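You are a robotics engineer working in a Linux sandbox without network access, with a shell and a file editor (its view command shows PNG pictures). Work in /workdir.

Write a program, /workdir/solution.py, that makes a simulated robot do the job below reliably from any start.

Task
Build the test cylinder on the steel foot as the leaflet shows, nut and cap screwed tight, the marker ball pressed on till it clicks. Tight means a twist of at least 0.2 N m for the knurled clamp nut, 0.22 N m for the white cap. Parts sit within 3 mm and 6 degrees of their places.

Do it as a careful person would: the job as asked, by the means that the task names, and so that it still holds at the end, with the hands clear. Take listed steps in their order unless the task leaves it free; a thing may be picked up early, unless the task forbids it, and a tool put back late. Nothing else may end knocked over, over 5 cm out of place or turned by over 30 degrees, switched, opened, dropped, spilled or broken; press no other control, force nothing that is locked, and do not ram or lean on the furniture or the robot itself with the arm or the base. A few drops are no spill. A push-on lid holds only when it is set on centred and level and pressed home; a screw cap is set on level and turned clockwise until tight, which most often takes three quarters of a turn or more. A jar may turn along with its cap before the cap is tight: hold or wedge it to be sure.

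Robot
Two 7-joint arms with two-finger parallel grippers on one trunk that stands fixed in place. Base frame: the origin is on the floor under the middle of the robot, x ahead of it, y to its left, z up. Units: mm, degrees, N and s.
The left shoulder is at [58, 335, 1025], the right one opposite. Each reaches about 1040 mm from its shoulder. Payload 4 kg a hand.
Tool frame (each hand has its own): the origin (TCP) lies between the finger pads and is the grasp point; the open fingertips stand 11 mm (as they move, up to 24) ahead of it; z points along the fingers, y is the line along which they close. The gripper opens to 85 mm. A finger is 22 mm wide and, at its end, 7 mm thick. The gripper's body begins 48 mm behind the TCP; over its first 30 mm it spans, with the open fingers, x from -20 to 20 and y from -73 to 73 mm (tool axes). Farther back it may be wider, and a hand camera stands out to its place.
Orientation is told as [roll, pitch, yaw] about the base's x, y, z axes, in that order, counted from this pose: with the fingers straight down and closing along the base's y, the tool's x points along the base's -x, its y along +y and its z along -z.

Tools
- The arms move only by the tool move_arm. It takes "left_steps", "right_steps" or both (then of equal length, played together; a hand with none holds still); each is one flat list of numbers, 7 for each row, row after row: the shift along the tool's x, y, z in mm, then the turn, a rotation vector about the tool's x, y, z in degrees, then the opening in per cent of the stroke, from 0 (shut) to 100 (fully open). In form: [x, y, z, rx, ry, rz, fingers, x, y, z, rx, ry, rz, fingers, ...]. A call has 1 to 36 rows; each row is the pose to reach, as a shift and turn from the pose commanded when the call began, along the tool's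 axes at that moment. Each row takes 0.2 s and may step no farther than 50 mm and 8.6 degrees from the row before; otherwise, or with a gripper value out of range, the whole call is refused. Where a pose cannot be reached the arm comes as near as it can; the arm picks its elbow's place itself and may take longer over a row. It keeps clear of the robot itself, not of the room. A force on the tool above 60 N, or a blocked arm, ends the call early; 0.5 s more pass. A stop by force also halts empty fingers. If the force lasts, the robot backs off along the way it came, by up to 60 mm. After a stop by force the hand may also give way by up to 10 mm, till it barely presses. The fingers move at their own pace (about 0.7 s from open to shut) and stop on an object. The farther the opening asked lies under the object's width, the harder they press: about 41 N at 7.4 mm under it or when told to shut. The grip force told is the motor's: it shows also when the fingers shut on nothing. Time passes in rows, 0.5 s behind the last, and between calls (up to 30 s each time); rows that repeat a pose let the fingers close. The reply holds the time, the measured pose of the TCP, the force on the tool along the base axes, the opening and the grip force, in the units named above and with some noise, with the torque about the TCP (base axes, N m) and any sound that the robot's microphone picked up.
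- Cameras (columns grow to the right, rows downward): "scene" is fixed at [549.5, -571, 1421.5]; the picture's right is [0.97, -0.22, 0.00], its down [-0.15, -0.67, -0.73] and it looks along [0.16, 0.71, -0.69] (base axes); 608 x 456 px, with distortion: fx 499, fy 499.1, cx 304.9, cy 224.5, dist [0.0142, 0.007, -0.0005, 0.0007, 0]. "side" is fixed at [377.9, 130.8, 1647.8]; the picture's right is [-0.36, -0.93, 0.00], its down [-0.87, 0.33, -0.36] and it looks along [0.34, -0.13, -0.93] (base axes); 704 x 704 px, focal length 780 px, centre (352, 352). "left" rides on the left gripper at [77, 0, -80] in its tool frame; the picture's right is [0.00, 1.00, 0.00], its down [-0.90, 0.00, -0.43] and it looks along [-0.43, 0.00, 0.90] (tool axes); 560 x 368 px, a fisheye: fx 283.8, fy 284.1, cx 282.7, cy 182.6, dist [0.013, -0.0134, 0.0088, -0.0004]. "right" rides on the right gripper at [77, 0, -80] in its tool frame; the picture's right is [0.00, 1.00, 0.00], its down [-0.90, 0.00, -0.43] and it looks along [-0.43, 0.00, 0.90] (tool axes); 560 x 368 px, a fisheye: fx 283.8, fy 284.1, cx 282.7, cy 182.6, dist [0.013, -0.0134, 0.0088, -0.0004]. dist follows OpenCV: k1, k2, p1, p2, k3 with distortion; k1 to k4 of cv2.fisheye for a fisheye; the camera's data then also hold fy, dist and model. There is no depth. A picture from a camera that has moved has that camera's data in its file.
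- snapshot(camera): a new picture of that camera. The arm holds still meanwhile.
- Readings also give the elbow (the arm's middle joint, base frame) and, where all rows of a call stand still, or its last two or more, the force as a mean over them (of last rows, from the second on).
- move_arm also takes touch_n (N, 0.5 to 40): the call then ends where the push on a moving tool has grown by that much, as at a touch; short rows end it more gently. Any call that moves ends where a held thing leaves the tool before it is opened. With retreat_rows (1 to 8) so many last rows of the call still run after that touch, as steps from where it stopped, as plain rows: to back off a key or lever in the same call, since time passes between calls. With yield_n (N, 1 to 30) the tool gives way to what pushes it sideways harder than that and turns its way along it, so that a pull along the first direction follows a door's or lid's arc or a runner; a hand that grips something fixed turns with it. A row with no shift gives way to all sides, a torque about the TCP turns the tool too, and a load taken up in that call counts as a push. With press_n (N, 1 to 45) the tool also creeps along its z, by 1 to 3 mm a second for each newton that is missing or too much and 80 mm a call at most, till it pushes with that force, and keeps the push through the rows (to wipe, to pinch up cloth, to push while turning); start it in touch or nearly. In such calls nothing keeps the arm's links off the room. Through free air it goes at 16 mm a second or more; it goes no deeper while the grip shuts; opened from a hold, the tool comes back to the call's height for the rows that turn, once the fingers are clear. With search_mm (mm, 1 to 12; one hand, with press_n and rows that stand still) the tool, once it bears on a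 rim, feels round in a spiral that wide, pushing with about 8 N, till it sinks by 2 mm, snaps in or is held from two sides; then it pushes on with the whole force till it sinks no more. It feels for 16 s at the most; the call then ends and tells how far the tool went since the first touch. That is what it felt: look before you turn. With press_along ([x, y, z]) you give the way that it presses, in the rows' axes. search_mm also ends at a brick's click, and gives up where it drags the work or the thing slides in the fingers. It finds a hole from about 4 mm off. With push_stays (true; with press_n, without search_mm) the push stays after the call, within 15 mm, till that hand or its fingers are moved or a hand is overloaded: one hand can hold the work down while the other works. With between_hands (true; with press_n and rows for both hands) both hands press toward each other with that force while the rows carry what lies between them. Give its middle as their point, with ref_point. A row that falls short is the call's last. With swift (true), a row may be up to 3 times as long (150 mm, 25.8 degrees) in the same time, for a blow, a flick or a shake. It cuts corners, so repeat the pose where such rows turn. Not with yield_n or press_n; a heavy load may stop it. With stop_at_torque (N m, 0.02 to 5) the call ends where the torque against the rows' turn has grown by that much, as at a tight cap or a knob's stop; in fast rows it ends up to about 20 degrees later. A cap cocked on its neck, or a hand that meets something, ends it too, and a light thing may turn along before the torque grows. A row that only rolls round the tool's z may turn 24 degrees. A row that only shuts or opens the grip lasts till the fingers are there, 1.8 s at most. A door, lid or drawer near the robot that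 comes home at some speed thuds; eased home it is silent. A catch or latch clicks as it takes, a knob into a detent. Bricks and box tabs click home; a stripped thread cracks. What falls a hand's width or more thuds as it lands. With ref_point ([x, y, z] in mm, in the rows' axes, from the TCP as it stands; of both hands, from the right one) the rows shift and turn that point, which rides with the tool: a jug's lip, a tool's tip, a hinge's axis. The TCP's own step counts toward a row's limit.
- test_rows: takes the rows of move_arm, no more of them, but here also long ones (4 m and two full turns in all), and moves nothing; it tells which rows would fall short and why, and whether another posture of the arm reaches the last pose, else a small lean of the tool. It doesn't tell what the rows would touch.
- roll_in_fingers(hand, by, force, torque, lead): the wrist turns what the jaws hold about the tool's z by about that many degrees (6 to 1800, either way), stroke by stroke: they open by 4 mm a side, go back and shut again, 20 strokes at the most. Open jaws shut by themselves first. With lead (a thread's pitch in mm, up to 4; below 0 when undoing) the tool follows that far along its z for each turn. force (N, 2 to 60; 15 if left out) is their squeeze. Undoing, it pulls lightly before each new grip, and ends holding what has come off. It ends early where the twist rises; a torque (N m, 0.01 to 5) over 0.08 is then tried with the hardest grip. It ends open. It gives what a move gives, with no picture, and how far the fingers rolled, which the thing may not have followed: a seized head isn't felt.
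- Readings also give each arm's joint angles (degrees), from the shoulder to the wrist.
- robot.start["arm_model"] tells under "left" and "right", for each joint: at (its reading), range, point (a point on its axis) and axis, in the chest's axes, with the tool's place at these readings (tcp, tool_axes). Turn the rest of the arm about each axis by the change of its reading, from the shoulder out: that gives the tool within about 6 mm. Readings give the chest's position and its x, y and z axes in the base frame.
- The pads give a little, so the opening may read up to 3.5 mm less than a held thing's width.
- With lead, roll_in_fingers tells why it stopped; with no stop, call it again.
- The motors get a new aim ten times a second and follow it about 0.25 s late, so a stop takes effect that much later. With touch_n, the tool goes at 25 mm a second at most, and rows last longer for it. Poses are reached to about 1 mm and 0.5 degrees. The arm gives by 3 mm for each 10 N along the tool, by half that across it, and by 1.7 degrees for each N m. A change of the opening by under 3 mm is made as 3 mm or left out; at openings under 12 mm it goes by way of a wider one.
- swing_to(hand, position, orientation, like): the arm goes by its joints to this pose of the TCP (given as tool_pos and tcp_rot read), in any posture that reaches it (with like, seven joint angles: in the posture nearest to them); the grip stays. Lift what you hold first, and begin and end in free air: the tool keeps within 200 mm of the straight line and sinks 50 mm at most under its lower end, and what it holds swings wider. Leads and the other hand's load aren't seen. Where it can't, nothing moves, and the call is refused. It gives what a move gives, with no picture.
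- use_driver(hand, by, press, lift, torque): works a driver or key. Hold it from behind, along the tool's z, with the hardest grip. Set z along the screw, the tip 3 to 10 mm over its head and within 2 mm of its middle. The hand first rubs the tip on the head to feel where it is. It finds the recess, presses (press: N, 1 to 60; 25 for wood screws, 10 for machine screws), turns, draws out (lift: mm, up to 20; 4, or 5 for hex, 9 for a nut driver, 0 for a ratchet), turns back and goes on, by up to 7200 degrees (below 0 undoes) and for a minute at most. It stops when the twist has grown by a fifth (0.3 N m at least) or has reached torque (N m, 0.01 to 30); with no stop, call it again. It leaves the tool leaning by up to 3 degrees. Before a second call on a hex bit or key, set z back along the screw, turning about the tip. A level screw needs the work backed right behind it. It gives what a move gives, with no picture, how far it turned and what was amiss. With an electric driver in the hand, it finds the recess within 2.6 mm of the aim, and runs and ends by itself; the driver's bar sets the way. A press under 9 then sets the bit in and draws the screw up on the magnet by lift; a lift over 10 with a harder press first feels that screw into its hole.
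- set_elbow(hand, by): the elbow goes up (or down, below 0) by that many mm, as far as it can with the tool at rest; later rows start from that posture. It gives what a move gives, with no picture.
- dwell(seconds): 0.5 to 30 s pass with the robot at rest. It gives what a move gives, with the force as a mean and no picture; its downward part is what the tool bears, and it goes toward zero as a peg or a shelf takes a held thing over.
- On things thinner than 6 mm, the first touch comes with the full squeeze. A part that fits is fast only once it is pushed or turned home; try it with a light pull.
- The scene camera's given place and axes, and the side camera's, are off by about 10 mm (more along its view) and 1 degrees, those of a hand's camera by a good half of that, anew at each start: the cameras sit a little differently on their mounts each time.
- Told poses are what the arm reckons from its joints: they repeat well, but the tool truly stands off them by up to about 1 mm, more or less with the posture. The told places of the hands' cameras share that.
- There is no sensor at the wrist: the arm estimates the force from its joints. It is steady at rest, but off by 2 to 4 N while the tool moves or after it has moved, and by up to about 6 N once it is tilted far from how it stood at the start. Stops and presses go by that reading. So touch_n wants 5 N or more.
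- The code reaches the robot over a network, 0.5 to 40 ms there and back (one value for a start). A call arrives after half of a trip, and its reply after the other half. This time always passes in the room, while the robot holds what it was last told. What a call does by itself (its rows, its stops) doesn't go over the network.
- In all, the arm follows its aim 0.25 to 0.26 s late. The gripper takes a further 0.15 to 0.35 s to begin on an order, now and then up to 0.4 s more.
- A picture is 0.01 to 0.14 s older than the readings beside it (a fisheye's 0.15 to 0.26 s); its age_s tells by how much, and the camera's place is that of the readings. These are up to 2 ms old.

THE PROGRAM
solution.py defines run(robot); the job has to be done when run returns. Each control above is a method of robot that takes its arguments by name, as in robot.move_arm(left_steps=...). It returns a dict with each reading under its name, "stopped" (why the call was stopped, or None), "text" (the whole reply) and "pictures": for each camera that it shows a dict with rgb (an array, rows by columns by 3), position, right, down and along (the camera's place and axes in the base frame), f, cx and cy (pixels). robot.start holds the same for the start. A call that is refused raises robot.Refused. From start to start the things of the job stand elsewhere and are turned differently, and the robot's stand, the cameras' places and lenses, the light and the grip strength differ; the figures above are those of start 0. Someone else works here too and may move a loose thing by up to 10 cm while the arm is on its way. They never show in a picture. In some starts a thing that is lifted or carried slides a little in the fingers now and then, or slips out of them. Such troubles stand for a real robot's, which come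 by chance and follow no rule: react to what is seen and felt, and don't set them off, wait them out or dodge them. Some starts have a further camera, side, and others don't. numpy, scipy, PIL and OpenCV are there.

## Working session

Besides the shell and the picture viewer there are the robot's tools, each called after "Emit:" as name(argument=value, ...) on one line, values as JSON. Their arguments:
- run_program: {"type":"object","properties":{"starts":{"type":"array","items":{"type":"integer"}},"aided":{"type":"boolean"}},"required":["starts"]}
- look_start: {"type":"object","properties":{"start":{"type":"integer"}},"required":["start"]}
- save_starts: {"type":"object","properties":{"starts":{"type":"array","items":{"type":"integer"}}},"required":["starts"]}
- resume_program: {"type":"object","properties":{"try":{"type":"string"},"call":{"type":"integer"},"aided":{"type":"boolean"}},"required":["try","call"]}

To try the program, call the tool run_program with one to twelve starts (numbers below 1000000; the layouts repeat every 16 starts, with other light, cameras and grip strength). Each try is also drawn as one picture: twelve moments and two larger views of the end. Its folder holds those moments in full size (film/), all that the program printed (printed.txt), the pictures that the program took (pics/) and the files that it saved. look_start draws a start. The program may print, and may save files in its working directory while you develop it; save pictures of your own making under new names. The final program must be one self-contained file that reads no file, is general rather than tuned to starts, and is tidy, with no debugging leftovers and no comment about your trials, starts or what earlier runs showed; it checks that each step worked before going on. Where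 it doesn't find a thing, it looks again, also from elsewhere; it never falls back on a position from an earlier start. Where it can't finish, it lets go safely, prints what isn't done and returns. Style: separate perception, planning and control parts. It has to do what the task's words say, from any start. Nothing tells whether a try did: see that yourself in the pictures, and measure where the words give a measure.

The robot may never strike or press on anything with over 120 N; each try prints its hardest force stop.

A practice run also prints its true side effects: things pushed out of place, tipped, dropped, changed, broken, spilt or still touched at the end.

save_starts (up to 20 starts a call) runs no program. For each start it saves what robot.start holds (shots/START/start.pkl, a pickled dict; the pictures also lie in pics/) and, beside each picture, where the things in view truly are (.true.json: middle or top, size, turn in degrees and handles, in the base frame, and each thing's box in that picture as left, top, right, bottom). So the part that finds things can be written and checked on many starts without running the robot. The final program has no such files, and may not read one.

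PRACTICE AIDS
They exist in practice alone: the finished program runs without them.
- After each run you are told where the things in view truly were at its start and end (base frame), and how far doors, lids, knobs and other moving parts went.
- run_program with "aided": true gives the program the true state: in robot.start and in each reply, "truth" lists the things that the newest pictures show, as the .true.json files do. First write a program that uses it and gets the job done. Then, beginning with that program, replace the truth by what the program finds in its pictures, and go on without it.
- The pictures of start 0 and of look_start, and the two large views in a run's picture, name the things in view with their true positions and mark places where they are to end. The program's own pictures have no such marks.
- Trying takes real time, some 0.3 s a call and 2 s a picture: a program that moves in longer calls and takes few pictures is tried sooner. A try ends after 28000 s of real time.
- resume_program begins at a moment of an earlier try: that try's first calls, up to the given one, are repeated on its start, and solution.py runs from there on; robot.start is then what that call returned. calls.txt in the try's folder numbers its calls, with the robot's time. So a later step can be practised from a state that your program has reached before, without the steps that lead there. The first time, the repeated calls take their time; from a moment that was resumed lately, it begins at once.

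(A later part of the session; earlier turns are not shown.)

Emit:
run_program(starts=[300,301,302,303,304,305,306,307,308,309,310,311], aided=true)

```text
start 300: the program ran to its end; ended at 664 s after 367 calls; force stops 0; side effects: none; picture: runs/031_start300/film.png
truly, at the start (base frame, mm): steel foot middle [614.0, 54.0, 817.0], turned -94.0 degrees; brass weight middle [661.0, 139.0, 747.0], turned 141.0 degrees; white spacer middle [650.0, -78.0, 750.0], turned -162.0 degrees; red damper middle [814.0, -385.0, 747.0], turned 161.0 degrees; blue logger middle [753.0, 258.0, 750.0], turned 36.0 degrees; black spacer middle [666.0, 273.0, 747.0], turned 167.0 degrees; brass weight middle [750.0, -286.0, 747.0], turned -103.0 degrees; wooden sleeve middle [639.0, -175.0, 808.0], turned -155.0 degrees; knurled clamp nut middle [627.0, 324.0, 747.0], turned 79.0 degrees; white cap middle [714.0, 49.0, 755.0], turned 54.0 degrees; marker ball middle [566.0, 176.0, 752.0], turned -129.0 degrees
truly, at the end (base frame, mm): steel foot middle [613.0, 53.0, 817.0], turned -90.0 degrees; brass weight middle [613.0, 53.0, 773.0], turned 166.0 degrees; white spacer middle [613.0, 53.0, 791.0], turned -155.0 degrees; red damper middle [613.0, 54.0, 808.0], turned -163.0 degrees; blue logger middle [613.0, 54.0, 825.0], turned 25.0 degrees; black spacer middle [613.0, 54.0, 842.0], turned 150.0 degrees; brass weight middle [613.0, 54.0, 857.0], turned -118.0 degrees; wooden sleeve middle [613.0, 53.0, 826.0], turned -136.0 degrees; knurled clamp nut middle [613.0, 53.0, 872.0], turned 28.0 degrees; white cap middle [613.0, 53.0, 902.0], turned -41.0 degrees; marker ball middle [613.0, 53.0, 927.0], turned 128.0 degrees; processor module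 middle [595.0, -655.0, 749.0], turned -90.0 degrees; sensor board middle [580.0, -740.0, 747.0], turned -96.0 degrees
brass weight: the part slipped from the right hand
The test cylinder is built.

start 301: the program ran to its end; ended at 615 s after 339 calls; force stops 0; side effects: none; picture: runs/031_start301/film.png
truly, at the start (base frame, mm): steel foot middle [562.0, 81.0, 817.0], turned -169.0 degrees; brass weight middle [715.0, 192.0, 747.0], turned 54.0 degrees; white spacer middle [705.0, 66.0, 750.0], turned 159.0 degrees; red damper middle [679.0, -80.0, 747.0], turned -31.0 degrees; blue logger middle [721.0, 273.0, 750.0], turned -54.0 degrees; black spacer middle [780.0, 417.0, 747.0], turned 116.0 degrees; brass weight middle [557.0, -131.0, 747.0], turned 25.0 degrees; wooden sleeve middle [749.0, -107.0, 808.0], turned 88.0 degrees; knurled clamp nut middle [810.0, 104.0, 747.0], turned -123.0 degrees; white cap middle [593.0, 316.0, 755.0], turned 11.0 degrees; marker ball middle [597.0, 248.0, 752.0], turned -12.0 degrees; processor module middle [595.0, -505.0, 749.0], turned -90.0 degrees
truly, at the end (base frame, mm): steel foot middle [562.0, 83.0, 817.0], turned -173.0 degrees; brass weight middle [562.0, 83.0, 773.0], turned 33.0 degrees; white spacer middle [562.0, 83.0, 791.0], turned 157.0 degrees; red damper middle [562.0, 83.0, 808.0], turned -14.0 degrees; blue logger middle [562.0, 83.0, 825.0], turned -66.0 degrees; black spacer middle [562.0, 83.0, 842.0], turned 60.0 degrees; brass weight middle [562.0, 83.0, 857.0], turned 22.0 degrees; wooden sleeve middle [562.0, 82.0, 826.0], turned 110.0 degrees; knurled clamp nut middle [562.0, 83.0, 872.0], turned 176.0 degrees; white cap middle [562.0, 83.0, 902.0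], turned -88.0 degrees; marker ball middle [562.0, 83.0, 927.0], turned 111.0 degrees; sensor board middle [580.0, -590.0, 747.0], turned -96.0 degrees; processor module middle [595.0, -505.0, 749.0], turned -90.0 degrees
The test cylinder is built.

start 302: the program ran to its end; ended at 667 s after 350 calls; force stops 0; side effects: none; picture: runs/031_start302/film.png
truly, at the start (base frame, mm): steel foot middle [633.0, 445.0, 817.0], turned 114.0 degrees; brass weight middle [757.0, 385.0, 747.0], turned -147.0 degrees; white spacer middle [621.0, 129.0, 750.0], turned -133.0 degrees; red damper middle [799.0, 245.0, 747.0], turned -129.0 degrees; blue logger middle [673.0, 192.0, 750.0], turned 77.0 degrees; black spacer middle [605.0, 191.0, 747.0], turned -106.0 degrees; brass weight middle [706.0, -93.0, 747.0], turned 116.0 degrees; wooden sleeve middle [872.0, -28.0, 808.0], turned -2.0 degrees; knurled clamp nut middle [539.0, 80.0, 747.0], turned -77.0 degrees; white cap middle [829.0, 126.0, 755.0], turned -77.0 degrees; marker ball middle [657.0, 268.0, 752.0], turned 102.0 degrees
truly, at the end (base frame, mm): steel foot middle [632.0, 446.0, 817.0], turned 111.0 degrees; brass weight middle [632.0, 446.0, 857.0], turned -143.0 degrees; white spacer middle [632.0, 446.0, 791.0], turned -144.0 degrees; red damper middle [632.0, 446.0, 808.0], turned -110.0 degrees; blue logger middle [632.0, 446.0, 825.0], turned 174.0 degrees; black spacer middle [632.0, 446.0, 842.0], turned -81.0 degrees; brass weight middle [632.0, 446.0, 773.0], turned 164.0 degrees; wooden sleeve middle [632.0, 446.0, 826.0], turned 40.0 degrees; knurled clamp nut middle [632.0, 446.0, 872.0], turned -52.0 degrees; white cap middle [632.0, 446.0, 902.0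], turned -96.0 degrees; marker ball middle [632.0, 446.0, 927.0], turned 157.0 degrees; sensor board middle [580.0, -640.0, 747.0], turned -96.0 degrees; processor module middle [595.0, -555.0, 749.0], turned -90.0 degrees
The test cylinder is built.

start 303: the program ran to its end; ended at 567 s after 333 calls; force stops 0; side effects: none; picture: runs/031_start303/film.png
truly, at the start (base frame, mm): steel foot middle [551.0, 262.0, 817.0], turned -7.0 degrees; brass weight middle [681.0, 173.0, 747.0], turned 34.0 degrees; white spacer middle [704.0, -21.0, 750.0], turned 17.0 degrees; red damper middle [868.0, -57.0, 747.0], turned -119.0 degrees; blue logger middle [590.0, 392.0, 750.0], turned 34.0 degrees; black spacer middle [690.0, 380.0, 747.0], turned -6.0 degrees; brass weight middle [588.0, 75.0, 747.0], turned 94.0 degrees; wooden sleeve middle [717.0, -115.0, 808.0], turned 73.0 degrees; knurled clamp nut middle [588.0, 184.0, 747.0], turned 122.0 degrees; white cap middle [798.0, 33.0, 755.0], turned 91.0 degrees; marker ball middle [592.0, -68.0, 752.0], turned 172.0 degrees
truly, at the end (base frame, mm): steel foot middle [548.0, 265.0, 817.0], turned -6.0 degrees; brass weight middle [548.0, 266.0, 857.0], turned -7.0 degrees; white spacer middle [547.0, 266.0, 791.0], turned 72.0 degrees; red damper middle [547.0, 266.0, 808.0], turned -57.0 degrees; blue logger middle [548.0, 266.0, 825.0], turned 45.0 degrees; black spacer middle [548.0, 266.0, 842.0], turned -58.0 degrees; brass weight middle [547.0, 266.0, 773.0], turned 108.0 degrees; wooden sleeve middle [547.0, 265.0, 826.0], turned 105.0 degrees; knurled clamp nut middle [548.0, 265.0, 872.0], turned 97.0 degrees; white cap middle [548.0, 265.0, 902.0], turned 72.0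 degrees; marker ball middle [548.0, 265.0, 927.0], turned -132.0 degrees; sensor board middle [580.0, -640.0, 747.0], turned -96.0 degrees; processor module middle [595.0, -555.0, 749.0], turned -90.0 degrees
The test cylinder is built.

start 304: the program ran to its end; ended at 558 s after 326 calls; force stops 0; side effects: none; picture: runs/031_start304/film.png
truly, at the start (base frame, mm): steel foot middle [648.0, 149.0, 817.0], turned 130.0 degrees; brass weight middle [729.0, 7.0, 747.0], turned -65.0 degrees; white spacer middle [660.0, 62.0, 750.0], turned 167.0 degrees; red damper middle [757.0, 97.0, 747.0], turned -140.0 degrees; blue logger middle [631.0, -37.0, 750.0], turned -18.0 degrees; black spacer middle [595.0, 46.0, 747.0], turned -153.0 degrees; brass weight middle [743.0, -109.0, 747.0], turned -175.0 degrees; wooden sleeve middle [885.0, 80.0, 808.0], turned -164.0 degrees; knurled clamp nut middle [670.0, -102.0, 747.0], turned -149.0 degrees; white cap middle [681.0, 273.0, 755.0], turned 78.0 degrees; marker ball middle [655.0, -231.0, 752.0], turned -47.0 degrees
truly, at the end (base frame, mm): steel foot middle [648.0, 149.0, 817.0], turned 130.0 degrees; brass weight middle [648.0, 149.0, 857.0], turned -55.0 degrees; white spacer middle [648.0, 149.0, 791.0], turned -179.0 degrees; red damper middle [648.0, 149.0, 808.0], turned -133.0 degrees; blue logger middle [648.0, 149.0, 825.0], turned -7.0 degrees; black spacer middle [648.0, 149.0, 842.0], turned -151.0 degrees; brass weight middle [648.0, 149.0, 773.0], turned -153.0 degrees; wooden sleeve middle [647.0, 149.0, 826.0], turned -165.0 degrees; knurled clamp nut middle [648.0, 149.0, 872.0], turned -159.0 degrees; white cap middle [648.0, 149.0, 902.0], turned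 27.0 degrees; marker ball middle [648.0, 149.0, 927.0], turned -139.0 degrees; processor module middle [595.0, -605.0, 749.0], turned -90.0 degrees; sensor board middle [580.0, -690.0, 747.0], turned -96.0 degrees
The test cylinder is built.

start 305: the program ran to its end; ended at 563 s after 330 calls; force stops 0; side effects: none; picture: runs/031_start305/film.png
truly, at the start (base frame, mm): steel foot middle [650.0, 67.0, 817.0], turned -101.0 degrees; brass weight middle [605.0, 181.0, 747.0], turned 46.0 degrees; white spacer middle [658.0, -33.0, 750.0], turned -115.0 degrees; red damper middle [703.0, -164.0, 747.0], turned 65.0 degrees; blue logger middle [857.0, 26.0, 750.0], turned 1.0 degrees; black spacer middle [732.0, 295.0, 747.0], turned -46.0 degrees; brass weight middle [618.0, -91.0, 747.0], turned -87.0 degrees; wooden sleeve middle [749.0, -411.0, 808.0], turned -25.0 degrees; knurled clamp nut middle [764.0, 174.0, 747.0], turned -112.0 degrees; white cap middle [601.0, 382.0, 755.0], turned 73.0 degrees; marker ball middle [648.0, 247.0, 752.0], turned 121.0 degrees
truly, at the end (base frame, mm): steel foot middle [650.0, 67.0, 817.0], turned -102.0 degrees; brass weight middle [650.0, 66.0, 857.0], turned 33.0 degrees; white spacer middle [649.0, 66.0, 791.0], turned -109.0 degrees; red damper middle [650.0, 66.0, 808.0], turned 83.0 degrees; blue logger middle [650.0, 66.0, 825.0], turned 9.0 degrees; black spacer middle [650.0, 66.0, 842.0], turned -70.0 degrees; brass weight middle [650.0, 67.0, 773.0], turned -77.0 degrees; wooden sleeve middle [649.0, 66.0, 826.0], turned 16.0 degrees; knurled clamp nut middle [650.0, 67.0, 872.0], turned -158.0 degrees; white cap middle [650.0, 67.0, 902.0], turned 14.0 degrees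; marker ball middle [650.0, 67.0, 927.0], turned 159.0 degrees; processor module middle [595.0, -655.0, 749.0], turned -90.0 degrees; sensor board middle [580.0, -740.0, 747.0], turned -96.0 degrees
The test cylinder is built.

start 306: the program ran to its end; ended at 754 s after 417 calls; force stops 0; side effects: none; picture: runs/031_start306/film.png
truly, at the start (base frame, mm): steel foot middle [674.0, 436.0, 817.0], turned 11.0 degrees; brass weight middle [689.0, 78.0, 747.0], turned -154.0 degrees; white spacer middle [610.0, -18.0, 750.0], turned -69.0 degrees; red damper middle [761.0, 133.0, 747.0], turned -73.0 degrees; blue logger middle [771.0, 324.0, 750.0], turned -57.0 degrees; black spacer middle [745.0, 470.0, 747.0], turned 120.0 degrees; brass weight middle [808.0, 71.0, 747.0], turned -180.0 degrees; wooden sleeve middle [636.0, -172.0, 808.0], turned -177.0 degrees; knurled clamp nut middle [605.0, 74.0, 747.0], turned 177.0 degrees; white cap middle [594.0, 424.0, 755.0], turned 105.0 degrees; marker ball middle [642.0, 158.0, 752.0], turned 155.0 degrees
truly, at the end (base frame, mm): steel foot middle [674.0, 438.0, 817.0], turned 14.0 degrees; brass weight middle [675.0, 438.0, 857.0], turned -174.0 degrees; white spacer middle [674.0, 438.0, 791.0], turned -27.0 degrees; red damper middle [674.0, 438.0, 808.0], turned -26.0 degrees; blue logger middle [674.0, 438.0, 825.0], turned -49.0 degrees; black spacer middle [674.0, 438.0, 842.0], turned -171.0 degrees; brass weight middle [674.0, 438.0, 773.0], turned -135.0 degrees; wooden sleeve middle [674.0, 438.0, 826.0], turned -124.0 degrees; knurled clamp nut middle [674.0, 438.0, 872.0], turned -179.0 degrees; white cap middle [674.0, 438.0, 902.0], turned 92.0 degrees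; marker ball middle [674.0, 438.0, 927.0], turned -142.0 degrees; sensor board middle [580.0, -590.0, 747.0], turned -96.0 degrees; processor module middle [595.0, -505.0, 749.0], turned -90.0 degrees
marker ball: it slid off the stud
The test cylinder is built.

start 307: the program ran to its end; ended at 632 s after 362 calls; force stops 0; side effects: tc marker is still touched; picture: runs/031_start307/film.png
truly, at the start (base frame, mm): steel foot middle [591.0, -80.0, 817.0], turned -153.0 degrees; brass weight middle [635.0, 335.0, 747.0], turned -131.0 degrees; white spacer middle [716.0, 180.0, 750.0], turned 46.0 degrees; red damper middle [714.0, -100.0, 747.0], turned 38.0 degrees; blue logger middle [725.0, 348.0, 750.0], turned -170.0 degrees; black spacer middle [764.0, 99.0, 747.0], turned 103.0 degrees; brass weight middle [772.0, -302.0, 747.0], turned -172.0 degrees; wooden sleeve middle [652.0, -229.0, 808.0], turned 174.0 degrees; knurled clamp nut middle [784.0, 166.0, 747.0], turned -180.0 degrees; white cap middle [716.0, 249.0, 755.0], turned 69.0 degrees; marker ball middle [661.0, 36.0, 752.0], turned 104.0 degrees
truly, at the end (base frame, mm): steel foot middle [589.0, -79.0, 817.0], turned -155.0 degrees; brass weight middle [589.0, -80.0, 857.0], turned 179.0 degrees; white spacer middle [589.0, -79.0, 791.0], turned 7.0 degrees; red damper middle [589.0, -79.0, 808.0], turned 30.0 degrees; blue logger middle [589.0, -80.0, 825.0], turned 143.0 degrees; black spacer middle [589.0, -80.0, 842.0], turned 76.0 degrees; brass weight middle [589.0, -79.0, 773.0], turned -160.0 degrees; wooden sleeve middle [589.0, -79.0, 826.0], turned 179.0 degrees; knurled clamp nut middle [589.0, -79.0, 872.0], turned 121.0 degrees;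 white cap middle [589.0, -79.0, 902.0], turned -1.0 degrees; marker ball middle [588.0, -81.0, 959.0], turned 137.0 degrees; processor module middle [595.0, -605.0, 749.0], turned -90.0 degrees; sensor board middle [580.0, -690.0, 747.0], turned -96.0 degrees; leaflet middle [998.0, 24.0, 873.0], turned -82.0 degrees
Stopped: row 1 steps farther than a row can; nothing moved
The hands couldn't be taken clear: the left arm fell short of a pose
Not done: marker ball

start 308: the program ran to its end; ended at 624 s after 345 calls; force stops 0; side effects: none; picture: runs/031_start308/film.png
truly, at the start (base frame, mm): steel foot middle [560.0, 177.0, 817.0], turned -35.0 degrees; brass weight middle [658.0, -102.0, 747.0], turned -65.0 degrees; white spacer middle [541.0, -383.0, 750.0], turned -128.0 degrees; red damper middle [656.0, 86.0, 747.0], turned -90.0 degrees; blue logger middle [859.0, 102.0, 750.0], turned 179.0 degrees; black spacer middle [590.0, 295.0, 747.0], turned 80.0 degrees; brass weight middle [782.0, -227.0, 747.0], turned 75.0 degrees; wooden sleeve middle [783.0, 34.0, 808.0], turned -128.0 degrees; knurled clamp nut middle [609.0, -170.0, 747.0], turned -15.0 degrees; white cap middle [715.0, 244.0, 755.0], turned -120.0 degrees; marker ball middle [647.0, 4.0, 752.0], turned -71.0 degrees
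truly, at the end (base frame, mm): steel foot middle [560.0, 179.0, 817.0], turned -34.0 degrees; brass weight middle [560.0, 179.0, 857.0], turned -71.0 degrees; white spacer middle [559.0, 179.0, 791.0], turned -39.0 degrees; red damper middle [560.0, 179.0, 808.0], turned -35.0 degrees; blue logger middle [560.0, 179.0, 825.0], turned -175.0 degrees; brass weight middle [559.0, 179.0, 773.0], turned 107.0 degrees; wooden sleeve middle [559.0, 179.0, 826.0], turned -109.0 degrees; knurled clamp nut middle [560.0, 179.0, 872.0], turned -43.0 degrees; white cap middle [560.0, 179.0, 902.0], turned -176.0 degrees; marker ball middle [560.0, 179.0, 927.0], turned -137.0 degrees; processor module middle [595.0, -655.0, 749.0], turned -90.0 degrees; sensor board middle [580.0, -740.0, 747.0], turned -96.0 degrees
brass weight: the part slipped from the right hand
The test cylinder is built.

start 309: the program ran to its end; ended at 639 s after 340 calls; force stops 0; side effects: none; picture: runs/031_start309/film.png
truly, at the start (base frame, mm): steel foot middle [686.0, 59.0, 817.0], turned 101.0 degrees; brass weight middle [688.0, 254.0, 747.0], turned 115.0 degrees; white spacer middle [720.0, -158.0, 750.0], turned 152.0 degrees; red damper middle [613.0, -131.0, 747.0], turned 57.0 degrees; blue logger middle [865.0, 89.0, 750.0], turned 65.0 degrees; black spacer middle [604.0, 326.0, 747.0], turned -138.0 degrees; brass weight middle [684.0, -93.0, 747.0], turned 121.0 degrees; wooden sleeve middle [701.0, -285.0, 808.0], turned 137.0 degrees; knurled clamp nut middle [661.0, 145.0, 747.0], turned -47.0 degrees; white cap middle [838.0, -77.0, 755.0], turned 51.0 degrees; marker ball middle [752.0, -214.0, 752.0], turned 24.0 degrees
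truly, at the end (base frame, mm): steel foot middle [688.0, 58.0, 817.0], turned 99.0 degrees; brass weight middle [689.0, 58.0, 773.0], turned 95.0 degrees; white spacer middle [689.0, 58.0, 791.0], turned 174.0 degrees; red damper middle [689.0, 58.0, 808.0], turned 66.0 degrees; blue logger middle [689.0, 58.0, 825.0], turned 49.0 degrees; black spacer middle [689.0, 58.0, 842.0], turned -157.0 degrees; brass weight middle [689.0, 58.0, 857.0], turned 119.0 degrees; wooden sleeve middle [688.0, 57.0, 826.0], turned 163.0 degrees; knurled clamp nut middle [688.0, 58.0, 872.0], turned -91.0 degrees; white cap middle [688.0, 58.0, 902.0], turned 20.0 degrees; marker ball middle [688.0, 58.0, 927.0], turned -149.0 degrees; processor module middle [595.0, -705.0, 749.0], turned -90.0 degrees; sensor board middle [580.0, -790.0, 747.0], turned -96.0 degrees
The test cylinder is built.

start 310: the program ran to its end; ended at 553 s after 325 calls; force stops 0; side effects: none; picture: runs/031_start310/film.png
truly, at the start (base frame, mm): steel foot middle [586.0, -45.0, 817.0], turned 31.0 degrees; brass weight middle [676.0, 81.0, 747.0], turned 144.0 degrees; white spacer middle [753.0, -211.0, 750.0], turned 66.0 degrees; red damper middle [786.0, 62.0, 747.0], turned 165.0 degrees; blue logger middle [732.0, 149.0, 750.0], turned 9.0 degrees; black spacer middle [690.0, 304.0, 747.0], turned 154.0 degrees; brass weight middle [636.0, 143.0, 747.0], turned 95.0 degrees; wooden sleeve middle [596.0, -150.0, 808.0], turned 144.0 degrees; knurled clamp nut middle [587.0, 257.0, 747.0], turned -22.0 degrees; white cap middle [836.0, 226.0, 755.0], turned -126.0 degrees; marker ball middle [649.0, 223.0, 752.0], turned 42.0 degrees
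truly, at the end (base frame, mm): steel foot middle [585.0, -45.0, 817.0], turned 30.0 degrees; brass weight middle [585.0, -46.0, 857.0], turned 128.0 degrees; white spacer middle [585.0, -46.0, 791.0], turned 84.0 degrees; red damper middle [585.0, -46.0, 808.0], turned 148.0 degrees; blue logger middle [585.0, -46.0, 825.0], turned -22.0 degrees; black spacer middle [585.0, -46.0, 842.0], turned 132.0 degrees; brass weight middle [584.0, -45.0, 773.0], turned 63.0 degrees; wooden sleeve middle [584.0, -45.0, 826.0], turned 159.0 degrees; knurled clamp nut middle [585.0, -45.0, 872.0], turned -56.0 degrees; white cap middle [585.0, -45.0, 902.0], turned 139.0 degrees; marker ball middle [585.0, -45.0, 927.0], turned 126.0 degrees; processor module middle [595.0, -605.0, 749.0], turned -90.0 degrees; sensor board middle [580.0, -690.0, 747.0], turned -96.0 degrees
The test cylinder is built.

start 311: the program ran to its end; ended at 671 s after 374 calls; force stops 0; side effects: none; picture: runs/031_start311/film.png
truly, at the start (base frame, mm): steel foot middle [668.0, 198.0, 817.0], turned -98.0 degrees; brass weight middle [559.0, 360.0, 747.0], turned -112.0 degrees; white spacer middle [658.0, -135.0, 750.0], turned 122.0 degrees; red damper middle [693.0, -203.0, 747.0], turned -46.0 degrees; blue logger middle [554.0, 25.0, 750.0], turned -7.0 degrees; black spacer middle [758.0, 297.0, 747.0], turned -146.0 degrees; brass weight middle [664.0, 10.0, 747.0], turned 124.0 degrees; wooden sleeve middle [781.0, -101.0, 808.0], turned -134.0 degrees; knurled clamp nut middle [555.0, -57.0, 747.0], turned 166.0 degrees; white cap middle [771.0, -5.0, 755.0], turned 130.0 degrees; marker ball middle [695.0, -319.0, 752.0], turned -33.0 degrees
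truly, at the end (base frame, mm): steel foot middle [668.0, 199.0, 817.0], turned -104.0 degrees; brass weight middle [669.0, 199.0, 857.0], turned -105.0 degrees; white spacer middle [668.0, 199.0, 791.0], turned 135.0 degrees; red damper middle [668.0, 199.0, 808.0], turned -26.0 degrees; blue logger middle [669.0, 199.0, 825.0], turned -13.0 degrees; black spacer middle [669.0, 199.0, 842.0], turned -169.0 degrees; brass weight middle [668.0, 199.0, 773.0], turned 129.0 degrees; wooden sleeve middle [668.0, 199.0, 826.0], turned -108.0 degrees; knurled clamp nut middle [668.0, 199.0, 872.0], turned 161.0 degrees; white cap middle [668.0, 199.0, 902.0], turned 106.0 degrees; marker ball middle [668.0, 199.0, 927.0], turned -143.0 degrees; processor module middle [595.0, -605.0, 749.0], turned -90.0 degrees; sensor board middle [580.0, -690.0, 747.0], turned -96.0 degrees
red damper: the part slipped from the right hand
wooden sleeve: the part slipped from the right hand
The test cylinder is built.
```

```bash
cd /workdir; awk '/^>mount marker/{p=1} p' runs/031_start307/log.txt | cut -c1-330 | sed -E 's/ T\[[^]]*\]//' | grep -v "^>outline_of\|^>grasp_on"
```

```text
>mount marker ball
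>pick marker ball
>approach marker ball
  #317 t=592.5  | l n13 [ -23.1 -133.2  107.1  -16.5  -43.    39.6   50.6] p[660.1,33.6,866.1] r[0.0,0.0,100.0] F[-0.3,-0.9,-0.4] w43.2 g0.0 q[ 41  64  50  44 -44  85  71] ["left joints allow a turn about the tool's z of: [110.0, -250.0]"]
  #318 snapshot left
    observe 0.1s steel:[589.9 -77.5 816.1] err[ 0.9  1.5 -0.9] marker:[661.1  37.9 751.3] err[ 0.1  1.9 -0.7]
  #319 t=594.0  | l n4 [ 1.1 -2.2 64.1  0.  -0.  -4.1 50.6] p[662.3,33.1,801.6] r[0.1,0.0,104.0] F[-3.1,0.8,-0.4] w43.2 g0.1 q[ 42  68  50  48 -46  79  69] ["left joints allow a turn about the tool's z of: [130.0, -250.0]"]
  #320 snapshot left
    observe 0.1s marker:[660.7  38.4 751.3] err[-0.3  2.4 -0.7]
  #321 t=596.2 {'touch_n': 8.0} | l n8 [-0.6  0.2 35.9  0.  -0.   0.2 50.6] p[662.2,33.2,765.1] r[0.1,0.0,104.1] F[-1.6,1.0,-2.0] w43.2 g0.0 q[ 42  71  48  49 -47  75  70] ["left joints allow a turn about the tool's z of: [130.0, -250.0]"]
  #322 t=597.5  | l n1 [0. 0. 0. 0. 0. 0. 0.] p[662.0,33.0,765.5] r[0.1,0.0,104.1] F[-3.0,-1.0,-1.8] w24.9 g25.2 q[ 42  70  48  49 -47  75  70] ["left joints allow a turn about the tool's z of: [130.0, -250.0]"]
  #323 t=598.5  | l n2 [  0.   0. -60.   0.   0.   0.   0.] p[662.2,34.2,826.0] r[0.2,0.0,104.1] F[0.7,-0.4,-1.9] w24.9 g24.7 q[ 41  67  50  46 -45  82  68] ["left joints allow a turn about the tool's z of: [120.0, -250.0]"]
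>line_up marker ball
>carry 
  #324 t=601.4  | l n10 [-17.2  74.2   0.1  15.   43.3 -36.    0. ] p[586.3,33.3,825.6] r[0.0,44.9,142.1] F[-1.7,0.1,1.7] w24.9 g24.8 q[  53   48   42  119 -131   43  127] ["left joints allow a turn about the tool's z of: [130.0, -360.0]"]
  #325 t=603.2  | l n6 [ 103.5    0.3 -103.5   -0.     0.     0.     0. ] p[585.9,32.7,972.2] r[0.0,45.1,141.9] F[-1.5,1.4,-1.9] w24.9 g24.8 q[ 51  26  36 113 -92  25  96] ["left joints allow a turn about the tool's z of: [80.0, -270.0]"]
  #326 snapshot left
    hold_in d[-0.1  0.6 -0.1] a0.0 [590.2  28.6 958.2] err[-0.8  1.6 -2.8]
    observe 0.0s steel:[588.2 -77.1 816.1] err[-0.8  1.9 -0.9]
  #327 t=605.6  | l n7 [32.6 84.5 47.  -0.1 36.  -0.2  0. ] p[577.7,-68.5,962.0] r[0.5,80.8,142.6] F[-3.4,1.3,0.9] w24.9 g24.7 q[  72   56   50  127 -174   74  139] ["left joints allow a turn about the tool's z of: [120.0, -320.0]"]
  #328 t=606.9  | l n4 [-11.8  -0.1   2.1  -0.    0.1  -0.    0. ] p[577.5,-69.6,949.5] r[2.0,81.1,144.0] F[-2.3,-0.6,-1.5] w24.9 g25.0 q[  72   59   51  127 -176   76  137] ["left joints allow a turn about the tool's z of: [120.0, -320.0]"]
  #329 snapshot left
    hold_in d[0.  0.5 0. ] a0.0 [587.1 -78.5 941.7] err[ 0.1  0.5 -3.3]
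>press 
  #330 t=608.1  | l n3 [-6.9 -0.8  0.6  0.  -0.   0.   0. ] p[578.0,-68.7,943.2] r[1.9,81.1,143.9] F[-1.6,1.3,1.2] w24.9 g24.8 q[  78   69   62  127 -176   77  123] ["left joints allow a turn about the tool's z of: [120.0, -320.0]"]
  #331 t=608.8  | l n1 [-2.  -0.   0.3  0.   0.   0.   0. ] p[577.3,-68.5,941.1] r[2.0,81.2,143.9] F[-2.0,1.6,1.0] w24.9 g24.5 q[  81   74   68  127 -176   78  116] ["left joints allow a turn about the tool's z of: [120.0, -310.0]"]
  #332 t=610.3  | l n1 [-1.9 -0.3  1.   0.   0.   0.   0. ] p[579.0,-67.7,939.4] r[2.1,81.2,144.1] F[-3.7,0.6,0.8] w24.9 g24.6 q[  84   82   77  127 -176   79  103] ["left joints allow a turn about the tool's z of: [120.0, -310.0]"]
  #333 t=611.0  | l n1 [-2.   1.4  0.1  0.   0.   0.   0. ] p[578.1,-68.6,938.9] r[0.3,81.2,142.3] F[-1.9,1.7,3.3] w24.9 g25.1 q[  86   93   87  127 -176   79   89] ["left joints allow a turn about the tool's z of: [120.0, -260.0]"]
  #334 t=611.8  | l n1 [-2.   0.1  0.3  0.   0.   0.   0. ] p[578.2,-68.6,938.4] r[1.5,81.3,143.6] F[-1.6,1.3,5.9] w24.9 g24.5 q[  86   99   92  127 -176   80   80] ["left joints allow a turn about the tool's z of: [120.0, -250.0]"]
  #335 t=612.5  | l n1 [-2.   0.2  0.2  0.   0.   0.   0. ] p[578.1,-68.2,938.1] r[1.2,81.5,143.3] F[-1.4,1.2,6.0] w24.9 g24.6 q[  86  103   95  127 -176   80   76] ["left joints allow a turn about the tool's z of: [120.0, -250.0]"]
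  #336 t=613.2  | l n1 [-1.9  0.4  0.5  0.   0.   0.   0. ] p[577.7,-68.8,933.3] r[1.5,81.0,143.6] F[-1.3,3.5,6.2] w24.9 g25.1 q[  86  110  101  127 -176   80   67] ["left joints allow a turn about the tool's z of: [120.0, -240.0]"]
  #337 t=613.9  | l n1 [-1.9 -0.3  0.5  0.   0.   0.   0. ] p[577.5,-69.4,933.5] r[-0.1,80.7,142.2] F[1.0,2.5,6.5] w24.9 g24.8 q[  85  114  106  127 -175   80   61] ["left joints allow a turn about the tool's z of: [10.0, -260.0]"]
  #338 t=614.6  | l n1 [-2.  -0.9  0.3  0.   0.   0.   0. ] p[578.0,-68.8,933.0] r[1.3,80.9,143.6] F[0.4,1.8,7.6] w24.9 g25.3 q[  85  113  104  127 -176   80   63] ["left joints allow a turn about the tool's z of: [20.0, -240.0]"]
  #339 t=615.3  | l n1 [-2.  -0.1  0.3  0.   0.   0.   0. ] p[578.0,-68.7,933.0] r[1.6,81.0,143.9] F[0.5,1.8,9.2] w24.9 g24.7 q[  84  118  110  127 -176   80   55] ["left joints allow a turn about the tool's z of: [0.0, -260.0]"]
  #340 t=616.0  | l n1 [-2.  -0.   0.3  0.   0.   0.   0. ] p[578.0,-68.8,932.9] r[1.2,81.0,143.7] F[-2.3,1.0,12.3] w24.9 g25.1 q[  84  117  109  127 -176   79   56] ["left joints allow a turn about the tool's z of: [0.0, -240.0]"]
  #341 t=616.7  | l n1 [-2.  -0.1  0.3  0.   0.   0.   0. ] p[578.0,-68.9,932.9] r[1.4,80.9,144.0] F[-3.8,1.5,11.5] w24.9 g24.9 q[  84  118  110  127 -175   79   55] ["left joints allow a turn about the tool's z of: [0.0, -250.0]"]
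  #342 t=617.4  | l n1 [-2.  -0.2  0.2  0.   0.   0.   0. ] p[577.4,-69.1,933.2] r[1.5,81.2,144.1] F[-1.5,2.8,14.3] w24.9 g25.4 q[  84  118  110  127 -176   79   55] ["left joints allow a turn about the tool's z of: [0.0, -20.0]"]
  #343 t=618.1  | l n1 [-1.9 -0.7  0.5  0.   0.   0.   0. ] p[577.4,-69.1,933.1] r[1.5,81.2,144.1] F[-1.5,2.8,14.3] w24.9 g24.4 q[  84  118  110  127 -176   79   55] ["left joints allow a turn about the tool's z of: [0.0, -240.0]"]
  #344 t=618.9  | l n1 [-1.9 -0.7  0.5  0.   0.   0.   0. ] p[577.8,-68.9,932.9] r[1.5,81.3,144.0] F[-1.1,1.1,16.6] w24.9 g24.3 q[  84  119  110  127 -176   79   55] ["left joints allow a turn about the tool's z of: [0.0, -240.0]"]
  #345 t=619.6  | l n1 [-2.  -0.3  0.3  0.   0.   0.   0. ] p[577.8,-68.9,932.9] r[1.4,81.3,144.0] F[-1.1,1.1,16.6] w24.9 g24.7 q[  84  119  110  127 -176   79   55] ["left joints allow a turn about the tool's z of: [0.0, -240.0]"]
  #346 t=620.3  | l n1 [-2.  -0.3  0.3  0.   0.   0.   0. ] p[577.8,-68.9,932.9] r[1.4,81.3,144.0] F[-1.1,1.0,16.6] w24.9 g24.9 q[  84  119  110  127 -176   79   55] ["left joints allow a turn about the tool's z of: [0.0, -240.0]"]
  #347 t=621.0  | l n1 [-2.  -0.3  0.3  0.   0.   0.   0. ] p[577.8,-68.9,932.9] r[1.4,81.3,144.0] F[-1.1,1.2,16.6] w24.9 g24.9 q[  84  119  110  127 -176   79   55] ["left joints allow a turn about the tool's z of: [0.0, -240.0]"]
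  #348 t=621.7  | l n1 [-2.  -0.3  0.3  0.   0.   0.   0. ] p[577.8,-68.9,932.9] r[1.4,81.3,144.0] F[-1.0,1.1,16.7] w24.9 g24.3 q[  84  119  110  127 -176   79   55] ["left joints allow a turn about the tool's z of: [0.0, -240.0]"]
  #349 t=622.4  | l n1 [-2.  -0.3  0.3  0.   0.   0.   0. ] p[577.8,-68.9,932.9] r[1.4,81.3,144.0] F[-1.1,1.1,16.6] w24.9 g24.8 q[  84  119  110  127 -176   79   55] ["left joints allow a turn about the tool's z of: [0.0, -240.0]"]
  #350 t=623.1  | l n1 [-2.  -0.3  0.3  0.   0.   0.   0. ] p[577.8,-68.9,932.9] r[1.4,81.3,144.0] F[-1.1,1.1,16.6] w24.9 g24.7 q[  84  119  110  127 -176   79   55] ["left joints allow a turn about the tool's z of: [0.0, -240.0]"]
  #351 t=623.8  | l n1 [-2.  -0.3  0.3  0.   0.   0.   0. ] p[577.7,-68.9,932.8] r[1.4,81.3,144.0] F[-1.1,1.1,16.6] w24.9 g25.1 q[  84  119  110  127 -176   79   55] ["left joints allow a turn about the tool's z of: [0.0, -240.0]"]
  #352 t=624.5  | l n1 [-2.  -0.4  0.4  0.   0.   0.   0. ] p[577.7,-68.9,932.8] r[1.4,81.3,144.0] F[-1.4,1.2,16.5] w24.9 g25.1 q[  84  119  110  127 -176   79   55] ["left joints allow a turn about the tool's z of: [0.0, -240.0]"]
  #353 t=625.3  | l n1 [-2.  -0.4  0.4  0.   0.   0.   0. ] p[577.7,-68.9,932.8] r[1.4,81.3,144.0] F[-1.4,1.3,16.6] w24.9 g24.7 q[  84  119  110  127 -176   79   55] ["left joints allow a turn about the tool's z of: [0.0, -240.0]"]
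  #354 t=626.0  | l n1 [-2.  -0.4  0.4  0.   0.   0.   0. ] p[577.7,-68.9,932.8] r[1.4,81.3,144.0] F[-1.4,1.3,16.5] w24.9 g24.3 q[  84  119  110  127 -176   79   55] ["left joints allow a turn about the tool's z of: [0.0, -240.0]"]
  #355 t=626.7  | l n1 [-2.  -0.4  0.4  0.   0.   0.   0. ] p[577.6,-68.9,932.8] r[1.4,81.3,144.0] F[-1.5,1.2,16.5] w24.9 g25.2 q[  84  119  110  127 -176   79   55] ["left joints allow a turn about the tool's z of: [0.0, -240.0]"]
  #356 t=627.4  | l n1 [-1.9 -0.4  0.5  0.   0.   0.   0. ] p[577.6,-68.9,932.8] r[1.4,81.3,144.0] F[-1.5,1.3,16.5] w24.9 g24.9 q[  84  119  110  127 -176   79   55] ["left joints allow a turn about the tool's z of: [0.0, -240.0]"]
  #357 t=628.1  | l n1 [-1.9 -0.4  0.5  0.   0.   0.   0. ] p[577.6,-68.9,932.8] r[1.4,81.3,144.0] F[-1.5,1.3,16.5] w24.9 g24.7 q[  84  119  110  127 -176   79   55] ["left joints allow a turn about the tool's z of: [0.0, -240.0]"]
  #358 t=628.8  | l n1 [-1.9 -0.4  0.5  0.   0.   0.   0. ] p[577.6,-68.9,932.8] r[1.4,81.3,144.0] F[-1.5,1.2,16.5] w24.9 g24.5 q[  84  119  110  127 -176   79   55] ["left joints allow a turn about the tool's z of: [0.0, -240.0]"]
  #359 t=629.5  | l n1 [-1.9 -0.4  0.5  0.   0.   0.   0. ] p[577.6,-68.9,932.8] r[1.4,81.3,144.0] F[-1.6,1.2,16.5] w24.9 g24.9 q[  84  119  110  127 -176   79   55] ["left joints allow a turn about the tool's z of: [0.0, -240.0]"]
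  #360 t=630.2  | l n1 [-1.9 -0.4  0.5  0.   0.   0.   0. ] p[577.6,-68.9,932.8] r[1.4,81.3,144.0] F[-1.6,1.3,16.6] w24.9 g25.0 q[  84  119  110  127 -176   79   55] ["left joints allow a turn about the tool's z of: [0.0, -240.0]"]
  #361 move_arm REFUSED row 1 steps farther than a row can; nothing moved {'left_steps': [48.793, 7.448, -10.284, 0.0, 0.0, 0.0, 0.0]}
>finish
>let_go
  #362 t=631.9  | l n2 [40.5  0.2 -6.4  0.   0.   0.   0. ] p[578.1,-70.9,964.6] r[1.1,80.1,143.4] F[-2.8,1.4,0.7] w24.9 g25.5 q[  84  108  109  127 -169   82   62] ["left joints allow a turn about the tool's z of: [30.0, -320.0]"]
<let_go TROUBLE the left arm fell short of a pose
<finish TROUBLE the left arm fell short of a pose
```

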